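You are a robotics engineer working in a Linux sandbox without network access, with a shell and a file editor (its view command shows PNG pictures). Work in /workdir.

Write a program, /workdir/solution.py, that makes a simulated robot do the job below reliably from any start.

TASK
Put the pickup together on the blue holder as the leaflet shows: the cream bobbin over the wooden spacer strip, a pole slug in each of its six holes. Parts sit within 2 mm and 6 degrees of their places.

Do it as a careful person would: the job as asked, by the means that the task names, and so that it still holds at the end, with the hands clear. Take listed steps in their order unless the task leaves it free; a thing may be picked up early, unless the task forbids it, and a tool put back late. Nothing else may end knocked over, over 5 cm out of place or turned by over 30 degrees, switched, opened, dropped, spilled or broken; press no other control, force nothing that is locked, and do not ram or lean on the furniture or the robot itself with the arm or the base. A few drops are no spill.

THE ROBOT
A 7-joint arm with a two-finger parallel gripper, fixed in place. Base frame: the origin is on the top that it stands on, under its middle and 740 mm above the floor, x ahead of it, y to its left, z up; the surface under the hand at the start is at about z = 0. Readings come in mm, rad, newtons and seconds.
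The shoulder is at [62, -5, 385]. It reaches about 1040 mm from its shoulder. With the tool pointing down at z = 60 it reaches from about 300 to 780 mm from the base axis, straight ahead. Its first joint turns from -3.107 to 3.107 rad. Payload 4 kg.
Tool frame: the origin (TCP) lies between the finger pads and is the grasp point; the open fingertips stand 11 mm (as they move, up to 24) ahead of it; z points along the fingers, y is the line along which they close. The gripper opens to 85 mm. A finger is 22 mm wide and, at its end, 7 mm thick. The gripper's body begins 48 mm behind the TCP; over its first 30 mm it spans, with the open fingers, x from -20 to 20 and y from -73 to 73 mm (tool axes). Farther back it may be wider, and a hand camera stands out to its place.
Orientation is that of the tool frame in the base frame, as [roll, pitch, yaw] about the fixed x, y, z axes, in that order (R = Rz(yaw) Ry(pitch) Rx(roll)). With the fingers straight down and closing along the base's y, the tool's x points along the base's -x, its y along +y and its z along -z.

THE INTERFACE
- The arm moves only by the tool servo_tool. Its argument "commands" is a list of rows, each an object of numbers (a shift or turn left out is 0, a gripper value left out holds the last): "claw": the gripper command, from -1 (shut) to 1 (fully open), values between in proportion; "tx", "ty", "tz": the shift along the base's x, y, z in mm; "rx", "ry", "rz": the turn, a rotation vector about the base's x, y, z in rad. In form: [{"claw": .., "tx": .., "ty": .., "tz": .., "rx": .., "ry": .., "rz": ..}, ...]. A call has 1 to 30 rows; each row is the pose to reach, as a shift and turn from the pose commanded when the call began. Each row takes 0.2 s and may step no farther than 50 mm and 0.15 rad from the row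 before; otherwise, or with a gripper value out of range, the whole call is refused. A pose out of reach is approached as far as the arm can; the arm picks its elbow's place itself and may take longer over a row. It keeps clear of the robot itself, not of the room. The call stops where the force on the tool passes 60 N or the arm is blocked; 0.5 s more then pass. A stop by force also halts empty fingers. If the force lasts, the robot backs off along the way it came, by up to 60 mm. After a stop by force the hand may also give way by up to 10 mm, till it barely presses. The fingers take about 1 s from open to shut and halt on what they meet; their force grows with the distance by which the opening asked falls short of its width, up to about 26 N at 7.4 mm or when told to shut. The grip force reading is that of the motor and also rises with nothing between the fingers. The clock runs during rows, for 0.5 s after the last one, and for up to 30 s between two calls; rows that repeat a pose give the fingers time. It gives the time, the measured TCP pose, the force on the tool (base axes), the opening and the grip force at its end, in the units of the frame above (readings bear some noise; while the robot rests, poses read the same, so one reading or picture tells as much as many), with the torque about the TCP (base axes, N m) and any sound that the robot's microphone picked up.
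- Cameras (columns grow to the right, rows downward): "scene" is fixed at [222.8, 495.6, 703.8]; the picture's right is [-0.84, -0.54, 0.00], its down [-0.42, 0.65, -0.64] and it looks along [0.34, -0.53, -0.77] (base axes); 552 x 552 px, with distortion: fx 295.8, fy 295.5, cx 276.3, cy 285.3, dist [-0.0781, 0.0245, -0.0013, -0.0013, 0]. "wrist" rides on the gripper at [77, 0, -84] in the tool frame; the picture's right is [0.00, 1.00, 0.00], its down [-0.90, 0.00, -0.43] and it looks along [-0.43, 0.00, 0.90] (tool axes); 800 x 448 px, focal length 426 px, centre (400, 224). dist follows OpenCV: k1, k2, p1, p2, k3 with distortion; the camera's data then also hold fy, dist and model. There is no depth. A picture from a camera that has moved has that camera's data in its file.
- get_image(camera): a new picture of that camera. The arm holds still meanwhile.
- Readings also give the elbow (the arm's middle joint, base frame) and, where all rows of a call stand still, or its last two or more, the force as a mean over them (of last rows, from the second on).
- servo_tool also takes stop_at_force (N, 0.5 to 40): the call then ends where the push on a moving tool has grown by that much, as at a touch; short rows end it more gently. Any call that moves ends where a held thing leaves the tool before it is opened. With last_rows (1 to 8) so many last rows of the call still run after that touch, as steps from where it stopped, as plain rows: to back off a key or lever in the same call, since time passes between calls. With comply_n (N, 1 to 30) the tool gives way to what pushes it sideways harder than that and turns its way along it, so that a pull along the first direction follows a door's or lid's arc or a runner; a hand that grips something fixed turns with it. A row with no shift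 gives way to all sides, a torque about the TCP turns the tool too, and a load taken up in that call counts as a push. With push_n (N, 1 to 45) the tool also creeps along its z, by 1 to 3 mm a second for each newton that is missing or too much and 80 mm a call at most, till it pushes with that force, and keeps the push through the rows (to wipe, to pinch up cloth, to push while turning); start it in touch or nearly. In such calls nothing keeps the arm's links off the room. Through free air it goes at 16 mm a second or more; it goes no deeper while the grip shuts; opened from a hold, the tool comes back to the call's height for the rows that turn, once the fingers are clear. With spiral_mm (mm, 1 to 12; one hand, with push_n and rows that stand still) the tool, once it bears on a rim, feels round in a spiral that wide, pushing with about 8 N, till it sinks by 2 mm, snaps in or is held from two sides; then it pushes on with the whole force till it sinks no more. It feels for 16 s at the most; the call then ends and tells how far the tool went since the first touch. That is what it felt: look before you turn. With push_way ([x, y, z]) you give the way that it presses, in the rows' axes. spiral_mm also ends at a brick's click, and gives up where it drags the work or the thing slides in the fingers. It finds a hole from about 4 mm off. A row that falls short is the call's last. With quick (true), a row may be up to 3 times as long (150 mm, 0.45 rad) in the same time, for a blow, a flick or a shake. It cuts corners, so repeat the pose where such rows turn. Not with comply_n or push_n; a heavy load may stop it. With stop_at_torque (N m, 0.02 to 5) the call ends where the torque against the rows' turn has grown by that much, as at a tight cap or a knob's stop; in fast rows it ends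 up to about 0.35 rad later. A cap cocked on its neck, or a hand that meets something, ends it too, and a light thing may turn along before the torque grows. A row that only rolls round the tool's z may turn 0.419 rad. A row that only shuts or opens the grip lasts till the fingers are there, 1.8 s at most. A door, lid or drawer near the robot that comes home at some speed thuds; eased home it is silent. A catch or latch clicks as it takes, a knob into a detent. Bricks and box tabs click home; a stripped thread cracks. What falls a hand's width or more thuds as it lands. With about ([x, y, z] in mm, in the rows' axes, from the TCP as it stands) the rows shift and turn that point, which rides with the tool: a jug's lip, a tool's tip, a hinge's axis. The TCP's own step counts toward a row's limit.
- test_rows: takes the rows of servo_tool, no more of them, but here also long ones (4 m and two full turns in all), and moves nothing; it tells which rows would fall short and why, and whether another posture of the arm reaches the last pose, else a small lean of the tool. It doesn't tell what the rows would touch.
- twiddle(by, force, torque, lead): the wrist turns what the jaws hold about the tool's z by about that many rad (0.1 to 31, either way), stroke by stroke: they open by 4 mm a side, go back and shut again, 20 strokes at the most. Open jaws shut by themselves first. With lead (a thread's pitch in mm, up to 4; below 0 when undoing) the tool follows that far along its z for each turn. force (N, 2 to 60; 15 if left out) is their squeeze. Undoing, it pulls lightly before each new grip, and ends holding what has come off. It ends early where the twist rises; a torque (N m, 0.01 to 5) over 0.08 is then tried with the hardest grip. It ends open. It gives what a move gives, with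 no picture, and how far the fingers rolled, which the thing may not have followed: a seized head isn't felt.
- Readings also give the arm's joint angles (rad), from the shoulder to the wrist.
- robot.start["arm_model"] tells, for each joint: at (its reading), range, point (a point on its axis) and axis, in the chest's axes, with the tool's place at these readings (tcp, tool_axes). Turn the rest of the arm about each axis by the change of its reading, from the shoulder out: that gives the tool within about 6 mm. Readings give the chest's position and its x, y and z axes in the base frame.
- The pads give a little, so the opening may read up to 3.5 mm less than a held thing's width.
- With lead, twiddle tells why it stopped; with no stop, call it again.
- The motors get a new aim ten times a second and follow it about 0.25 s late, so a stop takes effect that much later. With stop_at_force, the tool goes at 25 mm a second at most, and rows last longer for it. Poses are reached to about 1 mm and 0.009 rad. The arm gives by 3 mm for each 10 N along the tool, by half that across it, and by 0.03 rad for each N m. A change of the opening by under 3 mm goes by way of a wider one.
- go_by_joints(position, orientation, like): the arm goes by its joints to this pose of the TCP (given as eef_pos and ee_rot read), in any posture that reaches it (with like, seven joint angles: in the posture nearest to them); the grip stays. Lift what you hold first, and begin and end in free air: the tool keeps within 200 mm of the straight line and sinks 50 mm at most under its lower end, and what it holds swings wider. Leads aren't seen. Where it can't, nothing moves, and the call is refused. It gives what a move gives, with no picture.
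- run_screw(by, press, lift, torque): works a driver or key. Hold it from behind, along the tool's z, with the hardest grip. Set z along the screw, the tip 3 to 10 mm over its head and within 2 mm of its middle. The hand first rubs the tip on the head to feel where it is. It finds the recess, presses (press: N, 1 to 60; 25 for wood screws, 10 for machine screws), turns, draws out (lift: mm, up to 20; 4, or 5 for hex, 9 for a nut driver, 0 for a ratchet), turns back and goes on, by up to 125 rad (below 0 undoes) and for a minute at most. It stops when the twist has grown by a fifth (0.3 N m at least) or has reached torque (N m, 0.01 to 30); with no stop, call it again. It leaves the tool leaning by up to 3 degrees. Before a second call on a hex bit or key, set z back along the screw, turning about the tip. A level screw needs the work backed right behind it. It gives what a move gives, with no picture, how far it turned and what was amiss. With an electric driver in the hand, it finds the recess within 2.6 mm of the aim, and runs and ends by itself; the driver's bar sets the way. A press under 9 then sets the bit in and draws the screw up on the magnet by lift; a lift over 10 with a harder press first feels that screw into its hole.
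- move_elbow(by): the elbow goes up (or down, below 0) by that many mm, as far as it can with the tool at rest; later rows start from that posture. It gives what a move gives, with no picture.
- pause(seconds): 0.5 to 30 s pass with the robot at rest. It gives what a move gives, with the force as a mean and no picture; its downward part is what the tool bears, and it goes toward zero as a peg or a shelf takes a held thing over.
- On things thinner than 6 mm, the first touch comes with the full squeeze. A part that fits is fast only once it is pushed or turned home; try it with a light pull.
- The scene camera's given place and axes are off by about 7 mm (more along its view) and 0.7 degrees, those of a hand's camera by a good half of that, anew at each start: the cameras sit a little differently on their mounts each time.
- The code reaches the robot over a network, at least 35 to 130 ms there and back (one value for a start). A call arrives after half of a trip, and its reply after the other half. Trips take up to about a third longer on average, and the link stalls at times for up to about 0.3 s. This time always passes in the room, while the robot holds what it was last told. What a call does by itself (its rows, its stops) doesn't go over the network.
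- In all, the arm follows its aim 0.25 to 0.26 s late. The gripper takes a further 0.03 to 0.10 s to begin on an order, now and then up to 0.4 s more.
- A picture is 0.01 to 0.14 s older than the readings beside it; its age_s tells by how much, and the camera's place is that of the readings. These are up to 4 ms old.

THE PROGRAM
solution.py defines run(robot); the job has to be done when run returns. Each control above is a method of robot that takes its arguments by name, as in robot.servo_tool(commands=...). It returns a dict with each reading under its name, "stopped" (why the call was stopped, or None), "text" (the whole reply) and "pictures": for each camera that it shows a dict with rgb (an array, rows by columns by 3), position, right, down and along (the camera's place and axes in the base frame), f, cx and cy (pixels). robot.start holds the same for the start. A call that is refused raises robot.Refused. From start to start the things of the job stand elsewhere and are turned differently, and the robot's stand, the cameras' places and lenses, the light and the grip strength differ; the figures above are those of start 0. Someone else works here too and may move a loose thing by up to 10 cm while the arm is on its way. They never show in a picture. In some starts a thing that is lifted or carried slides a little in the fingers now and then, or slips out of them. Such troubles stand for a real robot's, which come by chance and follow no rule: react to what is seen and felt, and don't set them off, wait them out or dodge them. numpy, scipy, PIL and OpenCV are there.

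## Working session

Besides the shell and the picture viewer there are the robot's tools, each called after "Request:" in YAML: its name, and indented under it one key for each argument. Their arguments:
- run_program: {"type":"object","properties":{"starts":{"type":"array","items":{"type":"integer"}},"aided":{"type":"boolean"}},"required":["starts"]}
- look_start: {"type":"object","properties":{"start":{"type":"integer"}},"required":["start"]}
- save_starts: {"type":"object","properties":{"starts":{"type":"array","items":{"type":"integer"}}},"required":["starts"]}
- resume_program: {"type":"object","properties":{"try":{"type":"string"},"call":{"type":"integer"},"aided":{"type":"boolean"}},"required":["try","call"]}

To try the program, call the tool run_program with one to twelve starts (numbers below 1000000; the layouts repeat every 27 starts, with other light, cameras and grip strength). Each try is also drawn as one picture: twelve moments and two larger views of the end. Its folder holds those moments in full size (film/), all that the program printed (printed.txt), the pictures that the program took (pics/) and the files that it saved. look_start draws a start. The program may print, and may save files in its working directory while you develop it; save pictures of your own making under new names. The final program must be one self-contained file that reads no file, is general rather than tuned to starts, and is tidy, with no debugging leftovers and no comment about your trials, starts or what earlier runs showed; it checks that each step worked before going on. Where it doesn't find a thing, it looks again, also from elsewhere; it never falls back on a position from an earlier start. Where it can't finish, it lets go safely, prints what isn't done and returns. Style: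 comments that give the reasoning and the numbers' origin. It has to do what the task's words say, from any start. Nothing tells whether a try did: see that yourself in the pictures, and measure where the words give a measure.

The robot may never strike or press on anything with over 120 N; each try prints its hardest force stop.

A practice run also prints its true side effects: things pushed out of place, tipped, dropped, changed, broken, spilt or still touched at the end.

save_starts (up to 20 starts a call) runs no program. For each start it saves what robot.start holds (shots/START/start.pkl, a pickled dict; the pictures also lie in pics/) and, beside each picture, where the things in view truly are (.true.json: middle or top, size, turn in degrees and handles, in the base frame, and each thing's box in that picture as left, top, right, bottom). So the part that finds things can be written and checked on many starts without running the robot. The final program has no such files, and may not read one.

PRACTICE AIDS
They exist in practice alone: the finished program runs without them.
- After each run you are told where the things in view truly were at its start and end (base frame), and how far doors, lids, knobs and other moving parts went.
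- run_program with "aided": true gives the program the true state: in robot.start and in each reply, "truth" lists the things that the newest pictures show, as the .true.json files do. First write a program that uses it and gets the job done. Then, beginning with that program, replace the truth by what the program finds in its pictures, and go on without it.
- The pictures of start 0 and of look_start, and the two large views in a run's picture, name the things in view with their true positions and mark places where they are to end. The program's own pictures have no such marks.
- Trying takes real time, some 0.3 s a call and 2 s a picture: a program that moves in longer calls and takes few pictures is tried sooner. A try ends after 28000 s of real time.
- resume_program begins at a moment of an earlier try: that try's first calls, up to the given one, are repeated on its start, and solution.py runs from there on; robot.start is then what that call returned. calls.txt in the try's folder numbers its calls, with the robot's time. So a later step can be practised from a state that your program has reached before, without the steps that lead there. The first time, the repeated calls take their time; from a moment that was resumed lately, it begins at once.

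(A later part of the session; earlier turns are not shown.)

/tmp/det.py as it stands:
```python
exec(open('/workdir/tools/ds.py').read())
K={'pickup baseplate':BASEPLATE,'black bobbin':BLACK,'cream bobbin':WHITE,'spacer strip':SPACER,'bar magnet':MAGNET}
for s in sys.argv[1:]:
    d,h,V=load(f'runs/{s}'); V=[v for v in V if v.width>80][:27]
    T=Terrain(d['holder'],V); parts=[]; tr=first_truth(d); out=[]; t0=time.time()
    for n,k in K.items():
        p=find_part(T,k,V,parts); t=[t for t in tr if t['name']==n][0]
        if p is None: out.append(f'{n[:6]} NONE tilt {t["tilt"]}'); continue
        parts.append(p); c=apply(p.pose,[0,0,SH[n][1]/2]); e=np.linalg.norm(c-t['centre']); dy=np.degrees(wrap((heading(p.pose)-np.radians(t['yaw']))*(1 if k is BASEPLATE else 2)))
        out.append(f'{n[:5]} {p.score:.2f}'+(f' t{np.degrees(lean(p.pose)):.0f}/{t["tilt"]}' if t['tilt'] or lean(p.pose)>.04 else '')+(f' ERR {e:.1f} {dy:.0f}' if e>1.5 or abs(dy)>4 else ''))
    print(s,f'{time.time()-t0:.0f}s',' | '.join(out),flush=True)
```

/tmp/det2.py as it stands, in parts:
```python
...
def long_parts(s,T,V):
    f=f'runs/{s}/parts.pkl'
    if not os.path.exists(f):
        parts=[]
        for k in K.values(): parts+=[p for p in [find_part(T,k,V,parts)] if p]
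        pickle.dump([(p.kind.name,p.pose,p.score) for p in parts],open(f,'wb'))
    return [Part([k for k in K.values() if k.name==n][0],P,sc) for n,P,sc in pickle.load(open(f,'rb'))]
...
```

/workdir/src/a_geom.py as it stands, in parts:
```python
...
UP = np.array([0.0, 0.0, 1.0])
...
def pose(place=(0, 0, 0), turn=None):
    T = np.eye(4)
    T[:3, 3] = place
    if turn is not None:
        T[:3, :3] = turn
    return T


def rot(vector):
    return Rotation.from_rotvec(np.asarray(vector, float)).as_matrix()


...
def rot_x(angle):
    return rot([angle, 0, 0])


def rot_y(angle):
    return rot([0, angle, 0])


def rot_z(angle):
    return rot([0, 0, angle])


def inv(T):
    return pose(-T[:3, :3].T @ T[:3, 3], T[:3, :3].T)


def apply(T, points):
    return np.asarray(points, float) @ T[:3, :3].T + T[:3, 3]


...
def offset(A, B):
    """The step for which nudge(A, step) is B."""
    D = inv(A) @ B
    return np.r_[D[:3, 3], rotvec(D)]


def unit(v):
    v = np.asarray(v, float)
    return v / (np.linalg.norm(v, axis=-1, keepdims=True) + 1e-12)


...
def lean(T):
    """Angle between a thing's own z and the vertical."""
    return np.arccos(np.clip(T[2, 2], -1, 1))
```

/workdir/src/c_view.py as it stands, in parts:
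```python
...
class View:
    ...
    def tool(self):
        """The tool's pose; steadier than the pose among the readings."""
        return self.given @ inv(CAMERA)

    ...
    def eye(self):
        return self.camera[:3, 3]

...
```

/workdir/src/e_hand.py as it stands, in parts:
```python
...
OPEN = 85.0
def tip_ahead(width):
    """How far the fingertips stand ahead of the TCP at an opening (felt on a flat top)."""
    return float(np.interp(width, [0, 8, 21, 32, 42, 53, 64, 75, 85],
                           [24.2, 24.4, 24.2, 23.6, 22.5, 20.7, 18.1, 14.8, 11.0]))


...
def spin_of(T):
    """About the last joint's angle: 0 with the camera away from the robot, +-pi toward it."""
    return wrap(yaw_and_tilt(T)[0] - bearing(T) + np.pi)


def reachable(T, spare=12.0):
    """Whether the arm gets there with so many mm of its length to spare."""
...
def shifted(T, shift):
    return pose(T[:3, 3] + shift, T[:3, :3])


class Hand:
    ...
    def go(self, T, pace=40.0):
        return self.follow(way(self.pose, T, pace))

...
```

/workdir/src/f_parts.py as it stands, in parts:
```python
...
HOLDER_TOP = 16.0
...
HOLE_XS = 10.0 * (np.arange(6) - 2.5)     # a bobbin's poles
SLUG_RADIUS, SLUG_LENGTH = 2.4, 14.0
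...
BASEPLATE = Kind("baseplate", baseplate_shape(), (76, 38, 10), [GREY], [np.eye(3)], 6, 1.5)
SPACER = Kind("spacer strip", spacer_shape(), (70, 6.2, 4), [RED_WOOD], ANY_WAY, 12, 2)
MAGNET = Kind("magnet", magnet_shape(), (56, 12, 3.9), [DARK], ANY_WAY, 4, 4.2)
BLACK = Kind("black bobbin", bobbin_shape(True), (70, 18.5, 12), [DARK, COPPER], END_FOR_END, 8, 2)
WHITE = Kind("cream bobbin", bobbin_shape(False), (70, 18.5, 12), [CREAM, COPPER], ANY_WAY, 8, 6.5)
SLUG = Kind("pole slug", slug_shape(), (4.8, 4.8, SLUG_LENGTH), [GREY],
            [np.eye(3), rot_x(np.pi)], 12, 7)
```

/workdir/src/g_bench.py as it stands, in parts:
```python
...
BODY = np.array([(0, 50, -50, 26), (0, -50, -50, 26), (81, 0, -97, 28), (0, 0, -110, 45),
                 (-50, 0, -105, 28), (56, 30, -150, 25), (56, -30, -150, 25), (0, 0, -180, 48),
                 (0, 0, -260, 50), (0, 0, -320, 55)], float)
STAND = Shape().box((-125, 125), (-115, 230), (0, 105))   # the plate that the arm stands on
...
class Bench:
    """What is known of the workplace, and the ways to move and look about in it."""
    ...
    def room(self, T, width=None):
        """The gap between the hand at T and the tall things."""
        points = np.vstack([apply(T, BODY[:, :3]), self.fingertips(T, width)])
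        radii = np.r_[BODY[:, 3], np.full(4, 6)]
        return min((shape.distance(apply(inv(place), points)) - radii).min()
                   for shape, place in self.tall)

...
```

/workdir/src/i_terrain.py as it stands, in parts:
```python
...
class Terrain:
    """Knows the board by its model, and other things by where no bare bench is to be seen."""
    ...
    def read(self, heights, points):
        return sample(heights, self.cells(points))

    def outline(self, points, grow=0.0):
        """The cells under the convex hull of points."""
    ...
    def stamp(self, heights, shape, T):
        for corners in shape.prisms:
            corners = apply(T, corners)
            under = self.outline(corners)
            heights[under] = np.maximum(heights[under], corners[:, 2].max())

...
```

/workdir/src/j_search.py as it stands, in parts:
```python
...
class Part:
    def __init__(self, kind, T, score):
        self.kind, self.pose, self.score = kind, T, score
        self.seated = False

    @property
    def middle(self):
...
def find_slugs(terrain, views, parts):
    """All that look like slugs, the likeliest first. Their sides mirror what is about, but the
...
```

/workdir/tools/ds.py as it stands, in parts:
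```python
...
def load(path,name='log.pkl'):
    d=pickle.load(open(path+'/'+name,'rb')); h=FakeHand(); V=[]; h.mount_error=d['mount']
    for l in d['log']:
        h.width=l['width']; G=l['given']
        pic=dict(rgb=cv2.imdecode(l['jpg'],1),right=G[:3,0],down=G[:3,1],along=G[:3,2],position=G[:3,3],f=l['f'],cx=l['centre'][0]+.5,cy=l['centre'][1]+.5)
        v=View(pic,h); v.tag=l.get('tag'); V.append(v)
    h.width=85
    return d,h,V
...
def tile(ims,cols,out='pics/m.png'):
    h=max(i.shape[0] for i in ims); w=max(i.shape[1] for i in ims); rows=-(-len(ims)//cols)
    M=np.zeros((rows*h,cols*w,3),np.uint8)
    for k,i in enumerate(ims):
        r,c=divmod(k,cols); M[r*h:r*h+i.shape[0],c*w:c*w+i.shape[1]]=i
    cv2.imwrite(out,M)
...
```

```bash
cd /workdir
cp /tmp/det.py /tmp/det2.py tools/
cat > src/k_plan.py <<'EOF'


# ---------------------------------------------------------------------------------------------
# Choosing a grasp that works both where a part lies and where it is to go.
# ---------------------------------------------------------------------------------------------

PAD = 11.0   # half a finger's width
LEANS = np.radians([0, 8, -8, 16, -16, 25, -25, 35, -35, 45, -45, 52, -52, 58, -58])
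# One finger's underside, as (x, out from the pad's face, back from the tip), and its weight as a
# share of a full hit. It is 7 mm thick at the end, 14 mm at 18 mm back and 20 mm at 36 mm back.
FINGER = np.array([(x, out, 0, 1 / 14) for x in np.linspace(-PAD, PAD, 7) for out in (0, 3.5, 7)]
                  + [(x, out, back, 1 / 14) for x in (-PAD, PAD) for out in (0, 7)
                     for back in (4, 9, 15, 24)]
                  + [(x, out, back, 1 / 20) for x in np.linspace(-PAD, PAD, 5)
                     for out, back in ((10, 9), (14, 18), (20, 36), (35, 48))])


class Goal:
    """A pose to put a part in, from at most so high (mm), and what it costs to choose it."""

    def __init__(self, T, drop, cost=0.0, seat=False):
        self.pose, self.drop, self.cost, self.seat = T, drop, cost, seat


class Plan:
    """tool: where to grasp; held: the part in the tool's frame; lift: over the goal, to let go."""

    def __init__(self, tool, held, width, opening, goal, lift, cost):
        self.tool, self.held, self.width, self.opening = tool, held, width, opening
        self.goal, self.lift, self.cost = goal, lift, cost


def closings(part):
    """Lines to close the fingers along: (the part's pose, the line, its angle to the faces)."""
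    T = part.pose
    if part.kind is not SLUG:
        stances = [(T, axis) for axis in range(3)]
    elif abs(T[2, 2]) > 0.7:
        stances = [(T @ pose(turn=rot_z(k * np.pi / 12)), 1) for k in range(12)]
    else:
        across = unit(np.cross(UP, T[:3, 2]))
        T = pose(T[:3, 3], np.c_[np.cross(across, T[:3, 2]), across, T[:3, 2]])
        stances = [(T, 1), (T, 2)]
    for stance, axis in stances:
        line = stance[:3, axis]
        slope = np.arcsin(min(abs(line[2]), 1))
        if 0.035 < slope < 0.8:
            yield stance, line, 0.0
        if slope < 0.9:
            yield stance, unit(line * [1, 1, 0]), slope


def bites(points, shifts):
    """Ways to set the pads on a part's points, given in the tool's axes.

    Rows of: the TCP's place, the width, and how firm the hold is (the depth of the touching
    points inside the pads, summed, on the poorer side).
    """
    rows = []
    for shift in shifts:
        x, y, z = points[np.abs(points[:, 0] - shift) < PAD + 1].T
        if len(x) < 4 or np.ptp(y) > OPEN - 7:
            continue
        sides = (y > y.max() - 0.5, y < y.min() + 0.5)
        tips = max(z[side].min() for side in sides) + np.r_[1.5:7:0.5, 7:12]
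        inside = np.minimum(tips[:, None] - z, PAD - np.abs(x - shift)).clip(0, 4)
        firm = np.min([inside[:, side].sum(1) for side in sides], 0)
        width, middle = np.ptp(y), (y.max() + y.min()) / 2
        rows += [(shift, middle, tip - tip_ahead(width), width, f)
                 for tip, f in zip(tips, firm) if f > 2]
    return np.reshape(rows, (-1, 5))


def grasps(part):
    """Arrays over all grasps: tool poses, the part's poses, widths, skews and basic costs."""
    small, found = part.kind is SLUG, []
    lying = small and abs(part.pose[2, 2]) < 0.7
    shifts = np.arange(-14, 15) if lying else np.arange(-6, 7, 3) if small else np.arange(-24, 25, 4)
    for stance, line, skew in closings(part):
        points = apply(stance, part.kind.shape.skin) - part.middle
        down = unit(line[2] * line - UP)
        for slant in LEANS[:7] if small and not lying else LEANS:
            ahead = rot(line * slant) @ down
            R = np.c_[np.cross(line, ahead), line, ahead]
            for *place, width, firm in bites(points @ R, shifts):
                cost = (2.5 / np.sqrt(min(firm, 80)) + 1.2 * np.arccos(-ahead[2]) + 2 * skew
                        + (place[0] / 25) ** 2)
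                for turn in (1, -1):
                    # A slug is best seen, and its hole too, on the camera's side of the pads.
                    hidden = 0.04 * abs(turn * place[0] + 6) * (small and not lying)
                    found.append((pose(part.middle + R @ place, R * [turn, turn, 1]), stance,
                                  width, skew, cost + hidden))
    return [np.array(column) for column in zip(*found)]


def hand_points(tools, widths, openings):
    """For each tool pose, the points of the fingers and the lowest ones of the hand's body."""
    tips = np.array([max(tip_ahead(w), tip_ahead(o)) for w, o in zip(widths, openings)])
    x, out, back = FINGER[:, :3].T
    x, y, z = np.broadcast_arrays(x, openings[:, None] / 2 + out, tips[:, None] - back)
    local = np.hstack([np.dstack([x, y, z]), np.dstack([x, -y, z]),
                       np.tile(BODY[:, :3], (len(tools), 1, 1))])
    points = local @ tools[:, :3, :3].transpose(0, 2, 1) + tools[:, None, :3, 3]
    points[:, -len(BODY):, 2] -= BODY[:, 3] + 5
    return points


class Planner:
    """Weighs grasps of one part against the bench as it is now."""

    WEIGHTS = np.r_[FINGER[:, 3], FINGER[:, 3], np.ones(len(BODY))]

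    def __init__(self, bench, terrain, part, parts):
        self.bench, self.terrain, self.part = bench, terrain, part
        fixed, loose = terrain.ground.copy(), terrain.clutter.copy()
        for known in parts:
            loose[terrain.outline(apply(known.pose, known.kind.shape.skin), 2.5)] = 0
        for other in parts:
            if other is not part:
                terrain.stamp(fixed if other.seated else loose, *other.solid)
        self.fixed, self.loose = (cv2.dilate(h, np.ones((3, 3))) for h in (fixed, loose))
        self.near = cv2.dilate(np.maximum(fixed, loose), np.ones((9, 9)))

    def depth(self, heights, points):
        return self.terrain.read(heights, points) - points[..., 2]

    def crowding(self, points):
        """The cost of setting the fingers on loose things, or within 4 mm of anything."""
        hit = (self.depth(self.loose, points) + 0.3).clip(0, 5) @ self.WEIGHTS
        return 1.5 * hit + 0.25 * self.depth(self.near, points).clip(0, 4) @ self.WEIGHTS

    def picks(self):
        """The grasps that get down to the part, the best first."""
        tools, stances, widths, skews, costs = grasps(self.part)
        for failed in self.part.failed:
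            apart = np.linalg.norm(tools[:, :3, 3] - failed[:3, 3], axis=1)
            across = np.linalg.norm(np.cross(tools[:, :3, 1], failed[:3, 1]), axis=1)
            costs = costs + 1.5 * np.exp(-(apart / 8) ** 2 - (across / 0.3) ** 2)
        openings = np.minimum(widths[:, None] + [9, 6, 3.5], OPEN)
        totals = []
        for opening, tight in zip(openings.T, (0, 0.15, 0.6)):
            points = hand_points(tools, widths, opening)
            gap = -self.depth(self.fixed, points).max(1)
            totals.append(costs + tight + self.crowding(points) + 0.5 * (1.4 - gap).clip(0)
                          + 99 * (gap < 0.4))
        costs, openings = np.min(totals, 0), np.choose(np.argmin(totals, 0), openings.T)
        order = np.argsort(costs)[:(costs < 25).sum()]
        return [column[order] for column in (tools, stances, widths, openings, skews, costs)]

    def workable(self, T, width):
        above = shifted(T, 45 * UP)
        return (abs(spin_of(T)) < 2.8 and reachable(T, 6) and reachable(above, 3)
                and min(self.bench.room(P, width) for P in (T, above)) > 4)

    def plan(self, goals):
        """The cheapest way to get the part to one of the goals, or None."""
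        picks, best = self.picks(), None
        for first in range(0, len(picks[0]), 300):
            tools, stances, widths, openings, skews, costs = (c[first:first + 300] for c in picks)
            able = np.array([self.workable(T, width) for T, width in zip(tools, openings)])
            helds = np.linalg.inv(tools) @ stances
            for goal in goals:
                bound = best.cost if best else np.inf
                ends = goal.pose @ np.linalg.inv(helds)
                # A part held by its corners would turn in the fingers when it meets its seat.
                live = np.flatnonzero(able & (costs + goal.cost < bound) & (ends[:, 2, 2] < -0.5)
                                      & (skews < (0.14 if goal.seat else 1)))
                if not len(live):
                    continue
                points = hand_points(ends[live], widths[live], widths[live] + RELEASE)
                lifts = (self.depth(self.fixed, points).max(1) + 0.6).clip(0)
                points[..., 2] += lifts[:, None]
                totals = (costs[live] + goal.cost + 0.12 * lifts + 99 * (lifts > goal.drop)
                          + (2.5 if goal.seat else 1) * np.arccos(-ends[live, 2, 2].clip(-1, 1))
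                          + 1.5 * (self.depth(self.loose, points).clip(0, 5) @ self.WEIGHTS))
                for k in np.argsort(totals)[:40]:
                    n = live[k]
                    total = totals[k] + sum(0.03 * spin_of(T) ** 2 for T in (tools[n], ends[n]))
                    if total < min(bound, 40) and self.workable(ends[n], widths[n]):
                        best = Plan(tools[n], helds[n], widths[n], openings[n], goal, lifts[k], total)
                        bound = total
            if best and best.cost < costs[-1]:
                break
        return best

    def clear_spots(self, length, count):
        """Poses on the board round which so long a part and the fingers have room."""
        holder, spots = self.terrain.holder, []
        x, y = np.mgrid[-length / 2 - 12:length / 2 + 13:2, -34:35:2]
        patch = np.c_[x.ravel(), y.ravel(), 0 * x.ravel()]
        heights = np.maximum(self.fixed, self.loose)
        for x in range(-170, 171, 15):
            for y in range(-55, 66, 15):
                for yaw in np.arange(4) * np.pi / 4:
                    T = holder @ pose([x, y, 0], rot_z(yaw))
                    over = self.depth(heights, apply(T, patch))
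                    # The part itself must lie on the board; the fingers may be beyond its edge.
                    if np.abs(over[(np.abs(patch[:, :2]) < [length / 2 + 8, 22]).all(1)]).max() < 2:
                        spots.append((100 * np.mean(over > 2) + np.hypot(x, y - 20) / 100, T))
        chosen = []
        for _, T in sorted(spots, key=lambda spot: spot[0]):
            if len(chosen) < count and all(np.linalg.norm(offset(T, other) / [60, 60, 1, 1, 1, 0.7])
                                           > 1 for other in chosen):
                chosen.append(T)
        return chosen

    def stopovers(self):
        """Where to put the part down to take it anew, if it can't go straight to its seat."""
        kind, holder = self.part.kind, self.terrain.holder
        tilt = min(lean(self.part.pose @ turn) for turn in kind.turns)
        spots = self.clear_spots(kind.size.max(), 6)
        if kind is SLUG and tilt > 0.7:
            # A lying slug is taken at a pad's corner and turned upright. The pad's other corner
            # then hangs lower than its foot, so that it is stood at the holder's rim.
            rim = [holder @ pose([sx * x, sy * y, HOLDER_TOP], rot_z(yaw))
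                   for x, y, yaw in ((47, 24, np.pi / 2), (50, 21, 0))
                   for sx in (1, -1) for sy in (1, -1)]
            rim = [T for T in rim if self.depth(self.loose, apply(T, SLUG.shape.skin)).max() < 0]
            laid = pose(SLUG_RADIUS * UP, rot_y(np.pi / 2)) @ pose(-SLUG.middle)
            return ([Goal(T @ pose(turn=rot_z(half)) @ turn, 0.3, 3) for T in rim
                     for half in (0, np.pi) for turn in kind.turns]
                    + [Goal(T @ laid @ pose(turn=rot_z(half)) @ turn, 0.8, 8) for T in spots
                       for half in (0, np.pi) for turn in kind.turns])
        # A part that can't be righted at once falls flat when it is let go aslant, or comes to
        # lie on its side if it was upside down.
        goals = []
        for roll, pitch, cost in ((0, 0, 3), (0.35, 0, 4.5), (0.75, 0, 6.5), (1.57, 0, 8),
                                  (0, 1.0, 9)):
            if roll + pitch > max(tilt - 0.4, 0):
                continue
            for sign in (1, -1) if roll + pitch else (1,):
                R = rot_x(sign * roll) @ rot_y(sign * pitch)
                rest = pose(-(kind.shape.skin @ R[2]).min() * UP, R)
                goals += [Goal(T @ pose(turn=rot_z(half)) @ rest @ turn,
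                               0.3 if kind is SLUG else 6, cost)
                          for T in spots for half in (0, np.pi) for turn in kind.turns[::2]]
        return goals
EOF
python3 - <<'EOF'
p='/workdir/src/k_plan.py'; s=open(p).read()
s=s.replace("PAD = 11.0   # half a finger's width\n","PAD = 11.0      # half a finger's width\nRELEASE = 4.0   # by how much the fingers open to let go\n")
open(p,'w').write(s)
p='/workdir/src/j_search.py'; s=open(p).read()
s=s.replace("        self.seated = False\n","        self.seated = False\n        self.failed = []   # tool poses from which it couldn't be taken\n")
open(p,'w').write(s)
p='/workdir/src/f_parts.py'; s=open(p).read()
s=s.replace("[np.eye(3), rot_x(np.pi)], 12, 7)","[np.eye(3), rot_x(np.pi)], 12, 7)")
open(p,'w').write(s)
EOF
cat > /tmp/pl.py <<'EOF'
__name__='x'
exec(open('/workdir/tools/det2.py').read())
for s in sys.argv[1:]:
    d,h,V=load(f'runs/{s}'); V=[v for v in V if v.width>80][:27]
    T=Terrain(d['holder'],V); parts=long_parts(s,T,V); parts+=find_slugs(T,V,parts)[:6]
    b=Bench.__new__(Bench); b.hand=h; b.holder=d['holder']; b.tall=[(STAND,np.eye(4))]
    P=d['holder']@pose([0,0,16]); C=P@pose([0,9.6,14])
    seats={BASEPLATE:P,SPACER:P@pose([0,9.6,10]),MAGNET:P@pose([0,0,10]),BLACK:P@pose([0,-9.6,14]),WHITE:C}
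    k=0
    for p in sorted(parts,key=lambda p:(list(seats)+[SLUG]).index(p.kind)):
        t0=time.time(); pl=Planner(b,T,p,parts)
        if p.kind is SLUG: seat=C@pose([HOLE_XS[k],0,0]); k+=1; G=[Goal(seat@pose(turn=rot_z(j*np.pi/2))@t,p.kind.drop,0,True) for j in range(4) for t in p.kind.turns]
        else: seat=seats[p.kind]; G=[Goal(seat@t,p.kind.drop,0,True) for t in p.kind.turns]
        q=pl.plan(G+pl.stopovers())
        if q is None: print(s,p.kind.name,'NO PLAN')
        else:
            tip=apply(inv(q.held),[0,0,tip_ahead(q.width)]); e=q.goal.pose@inv(q.held)
            print(s,p.kind.name[:6],f'{time.time()-t0:.1f}s cost {q.cost:.2f} goal {q.goal.cost} w {q.width:.1f} open {q.opening:.1f} tip {tip.round(1)} lift {q.lift:.1f} lean {np.degrees(np.arccos(-q.tool[2,2])):.0f}>{np.degrees(np.arccos(-e[2,2].clip(-1,1))):.0f} spin {spin_of(q.tool):.1f} {spin_of(e):.1f}')
        p.pose=seat; p.seated=True
EOF
python3 /tmp/pl.py 014_start3 013_start4
```

```text
014_start3 basepl 0.7s cost 0.37 goal 0 w 37.8 open 46.8 tip [ 0.  -0.   6.9] lift 0.0 lean 0>0 spin 1.2 -0.7
014_start3 spacer 0.9s cost 0.41 goal 0 w 70.0 open 79.0 tip [ 0.   0.1 -2.6] lift 0.0 lean 0>2 spin 1.1 0.9
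014_start3 magnet 1.6s cost 5.76 goal 3 w 12.5 open 21.5 tip [20.   0.2  0.9] lift 2.3 lean 0>10 spin -0.3 -0.1
014_start3 black  0.9s cost 0.31 goal 0 w 18.5 open 27.5 tip [0. 0. 2.] lift 0.0 lean 0>0 spin -0.2 -0.7
014_start3 cream  1.0s cost 0.44 goal 0 w 70.9 open 79.9 tip [ 0.  -0.   6.6] lift 0.0 lean 0>2 spin 1.2 0.9
014_start3 pole s 2.7s cost 1.02 goal 0 w 4.8 open 13.8 tip [-6.   0.  10.1] lift 2.6 lean 0>0 spin -0.1 -0.7
014_start3 pole s 2.3s cost 1.02 goal 0 w 4.8 open 13.8 tip [-6.   0.  10.1] lift 2.6 lean 0>0 spin -0.1 -0.7
014_start3 pole s 3.0s cost 1.02 goal 0 w 4.8 open 13.8 tip [-6.   0.  10.1] lift 2.6 lean 0>0 spin -0.1 -0.7
014_start3 pole s 2.9s cost 1.02 goal 0 w 4.8 open 13.8 tip [-6.   0.  10.1] lift 2.6 lean 0>0 spin -0.1 -0.7
014_start3 pole s 2.9s cost 1.02 goal 0 w 4.8 open 13.8 tip [-6.   0.  10.1] lift 2.6 lean 0>0 spin -0.1 -0.7
014_start3 pole s 1.2s cost 1.04 goal 0 w 4.8 open 13.8 tip [-6.   0.  10.6] lift 2.1 lean 0>0 spin -0.1 -0.7
013_start4 basepl 1.7s cost 1.13 goal 0 w 70.2 open 79.2 tip [ 0.  20.1  4.2] lift 0.0 lean 0>4 spin 1.1 0.6
013_start4 spacer 1.0s cost 0.39 goal 0 w 70.0 open 79.0 tip [-0.  -0.2 -3.9] lift 0.0 lean 0>2 spin 0.9 0.6
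013_start4 magnet 2.5s cost 1.11 goal 0 w 12.0 open 21.0 tip [ 0.  -0.   2.4] lift 2.7 lean 10>2 spin -0.4 -1.0
013_start4 black  2.2s cost 1.28 goal 0 w 18.8 open 27.8 tip [-0.7 -0.1  9. ] lift 0.0 lean 16>13 spin 0.1 -0.9
013_start4 cream  1.8s cost 0.55 goal 0 w 70.9 open 79.9 tip [ 0.  -0.1  9. ] lift 0.0 lean 0>3 spin -1.1 0.6
013_start4 pole s 3.3s cost 1.02 goal 0 w 4.8 open 13.8 tip [-6.   0.  10.1] lift 2.6 lean 0>0 spin 0.4 0.6
013_start4 pole s 3.9s cost 1.04 goal 0 w 4.8 open 13.8 tip [-6.   0.  10.1] lift 2.6 lean 0>0 spin -0.1 -1.0
013_start4 pole s 3.9s cost 1.04 goal 0 w 4.8 open 13.8 tip [-6.   0.  10.1] lift 2.6 lean 0>0 spin -0.0 -1.0
013_start4 pole s 3.9s cost 1.04 goal 0 w 4.8 open 13.8 tip [-6.   0.  10.1] lift 2.6 lean 0>0 spin -0.1 -1.0
013_start4 pole s 2.6s cost 9.39 goal 8 w 4.8 open 13.8 tip [ 0.7 -0.  -2. ] lift 0.0 lean 0>0 spin 0.5 -0.3
013_start4 pole s 3.6s cost 1.04 goal 0 w 4.8 open 13.8 tip [-6.  -0.  10.1] lift 2.6 lean 0>0 spin -0.1 -1.1
```

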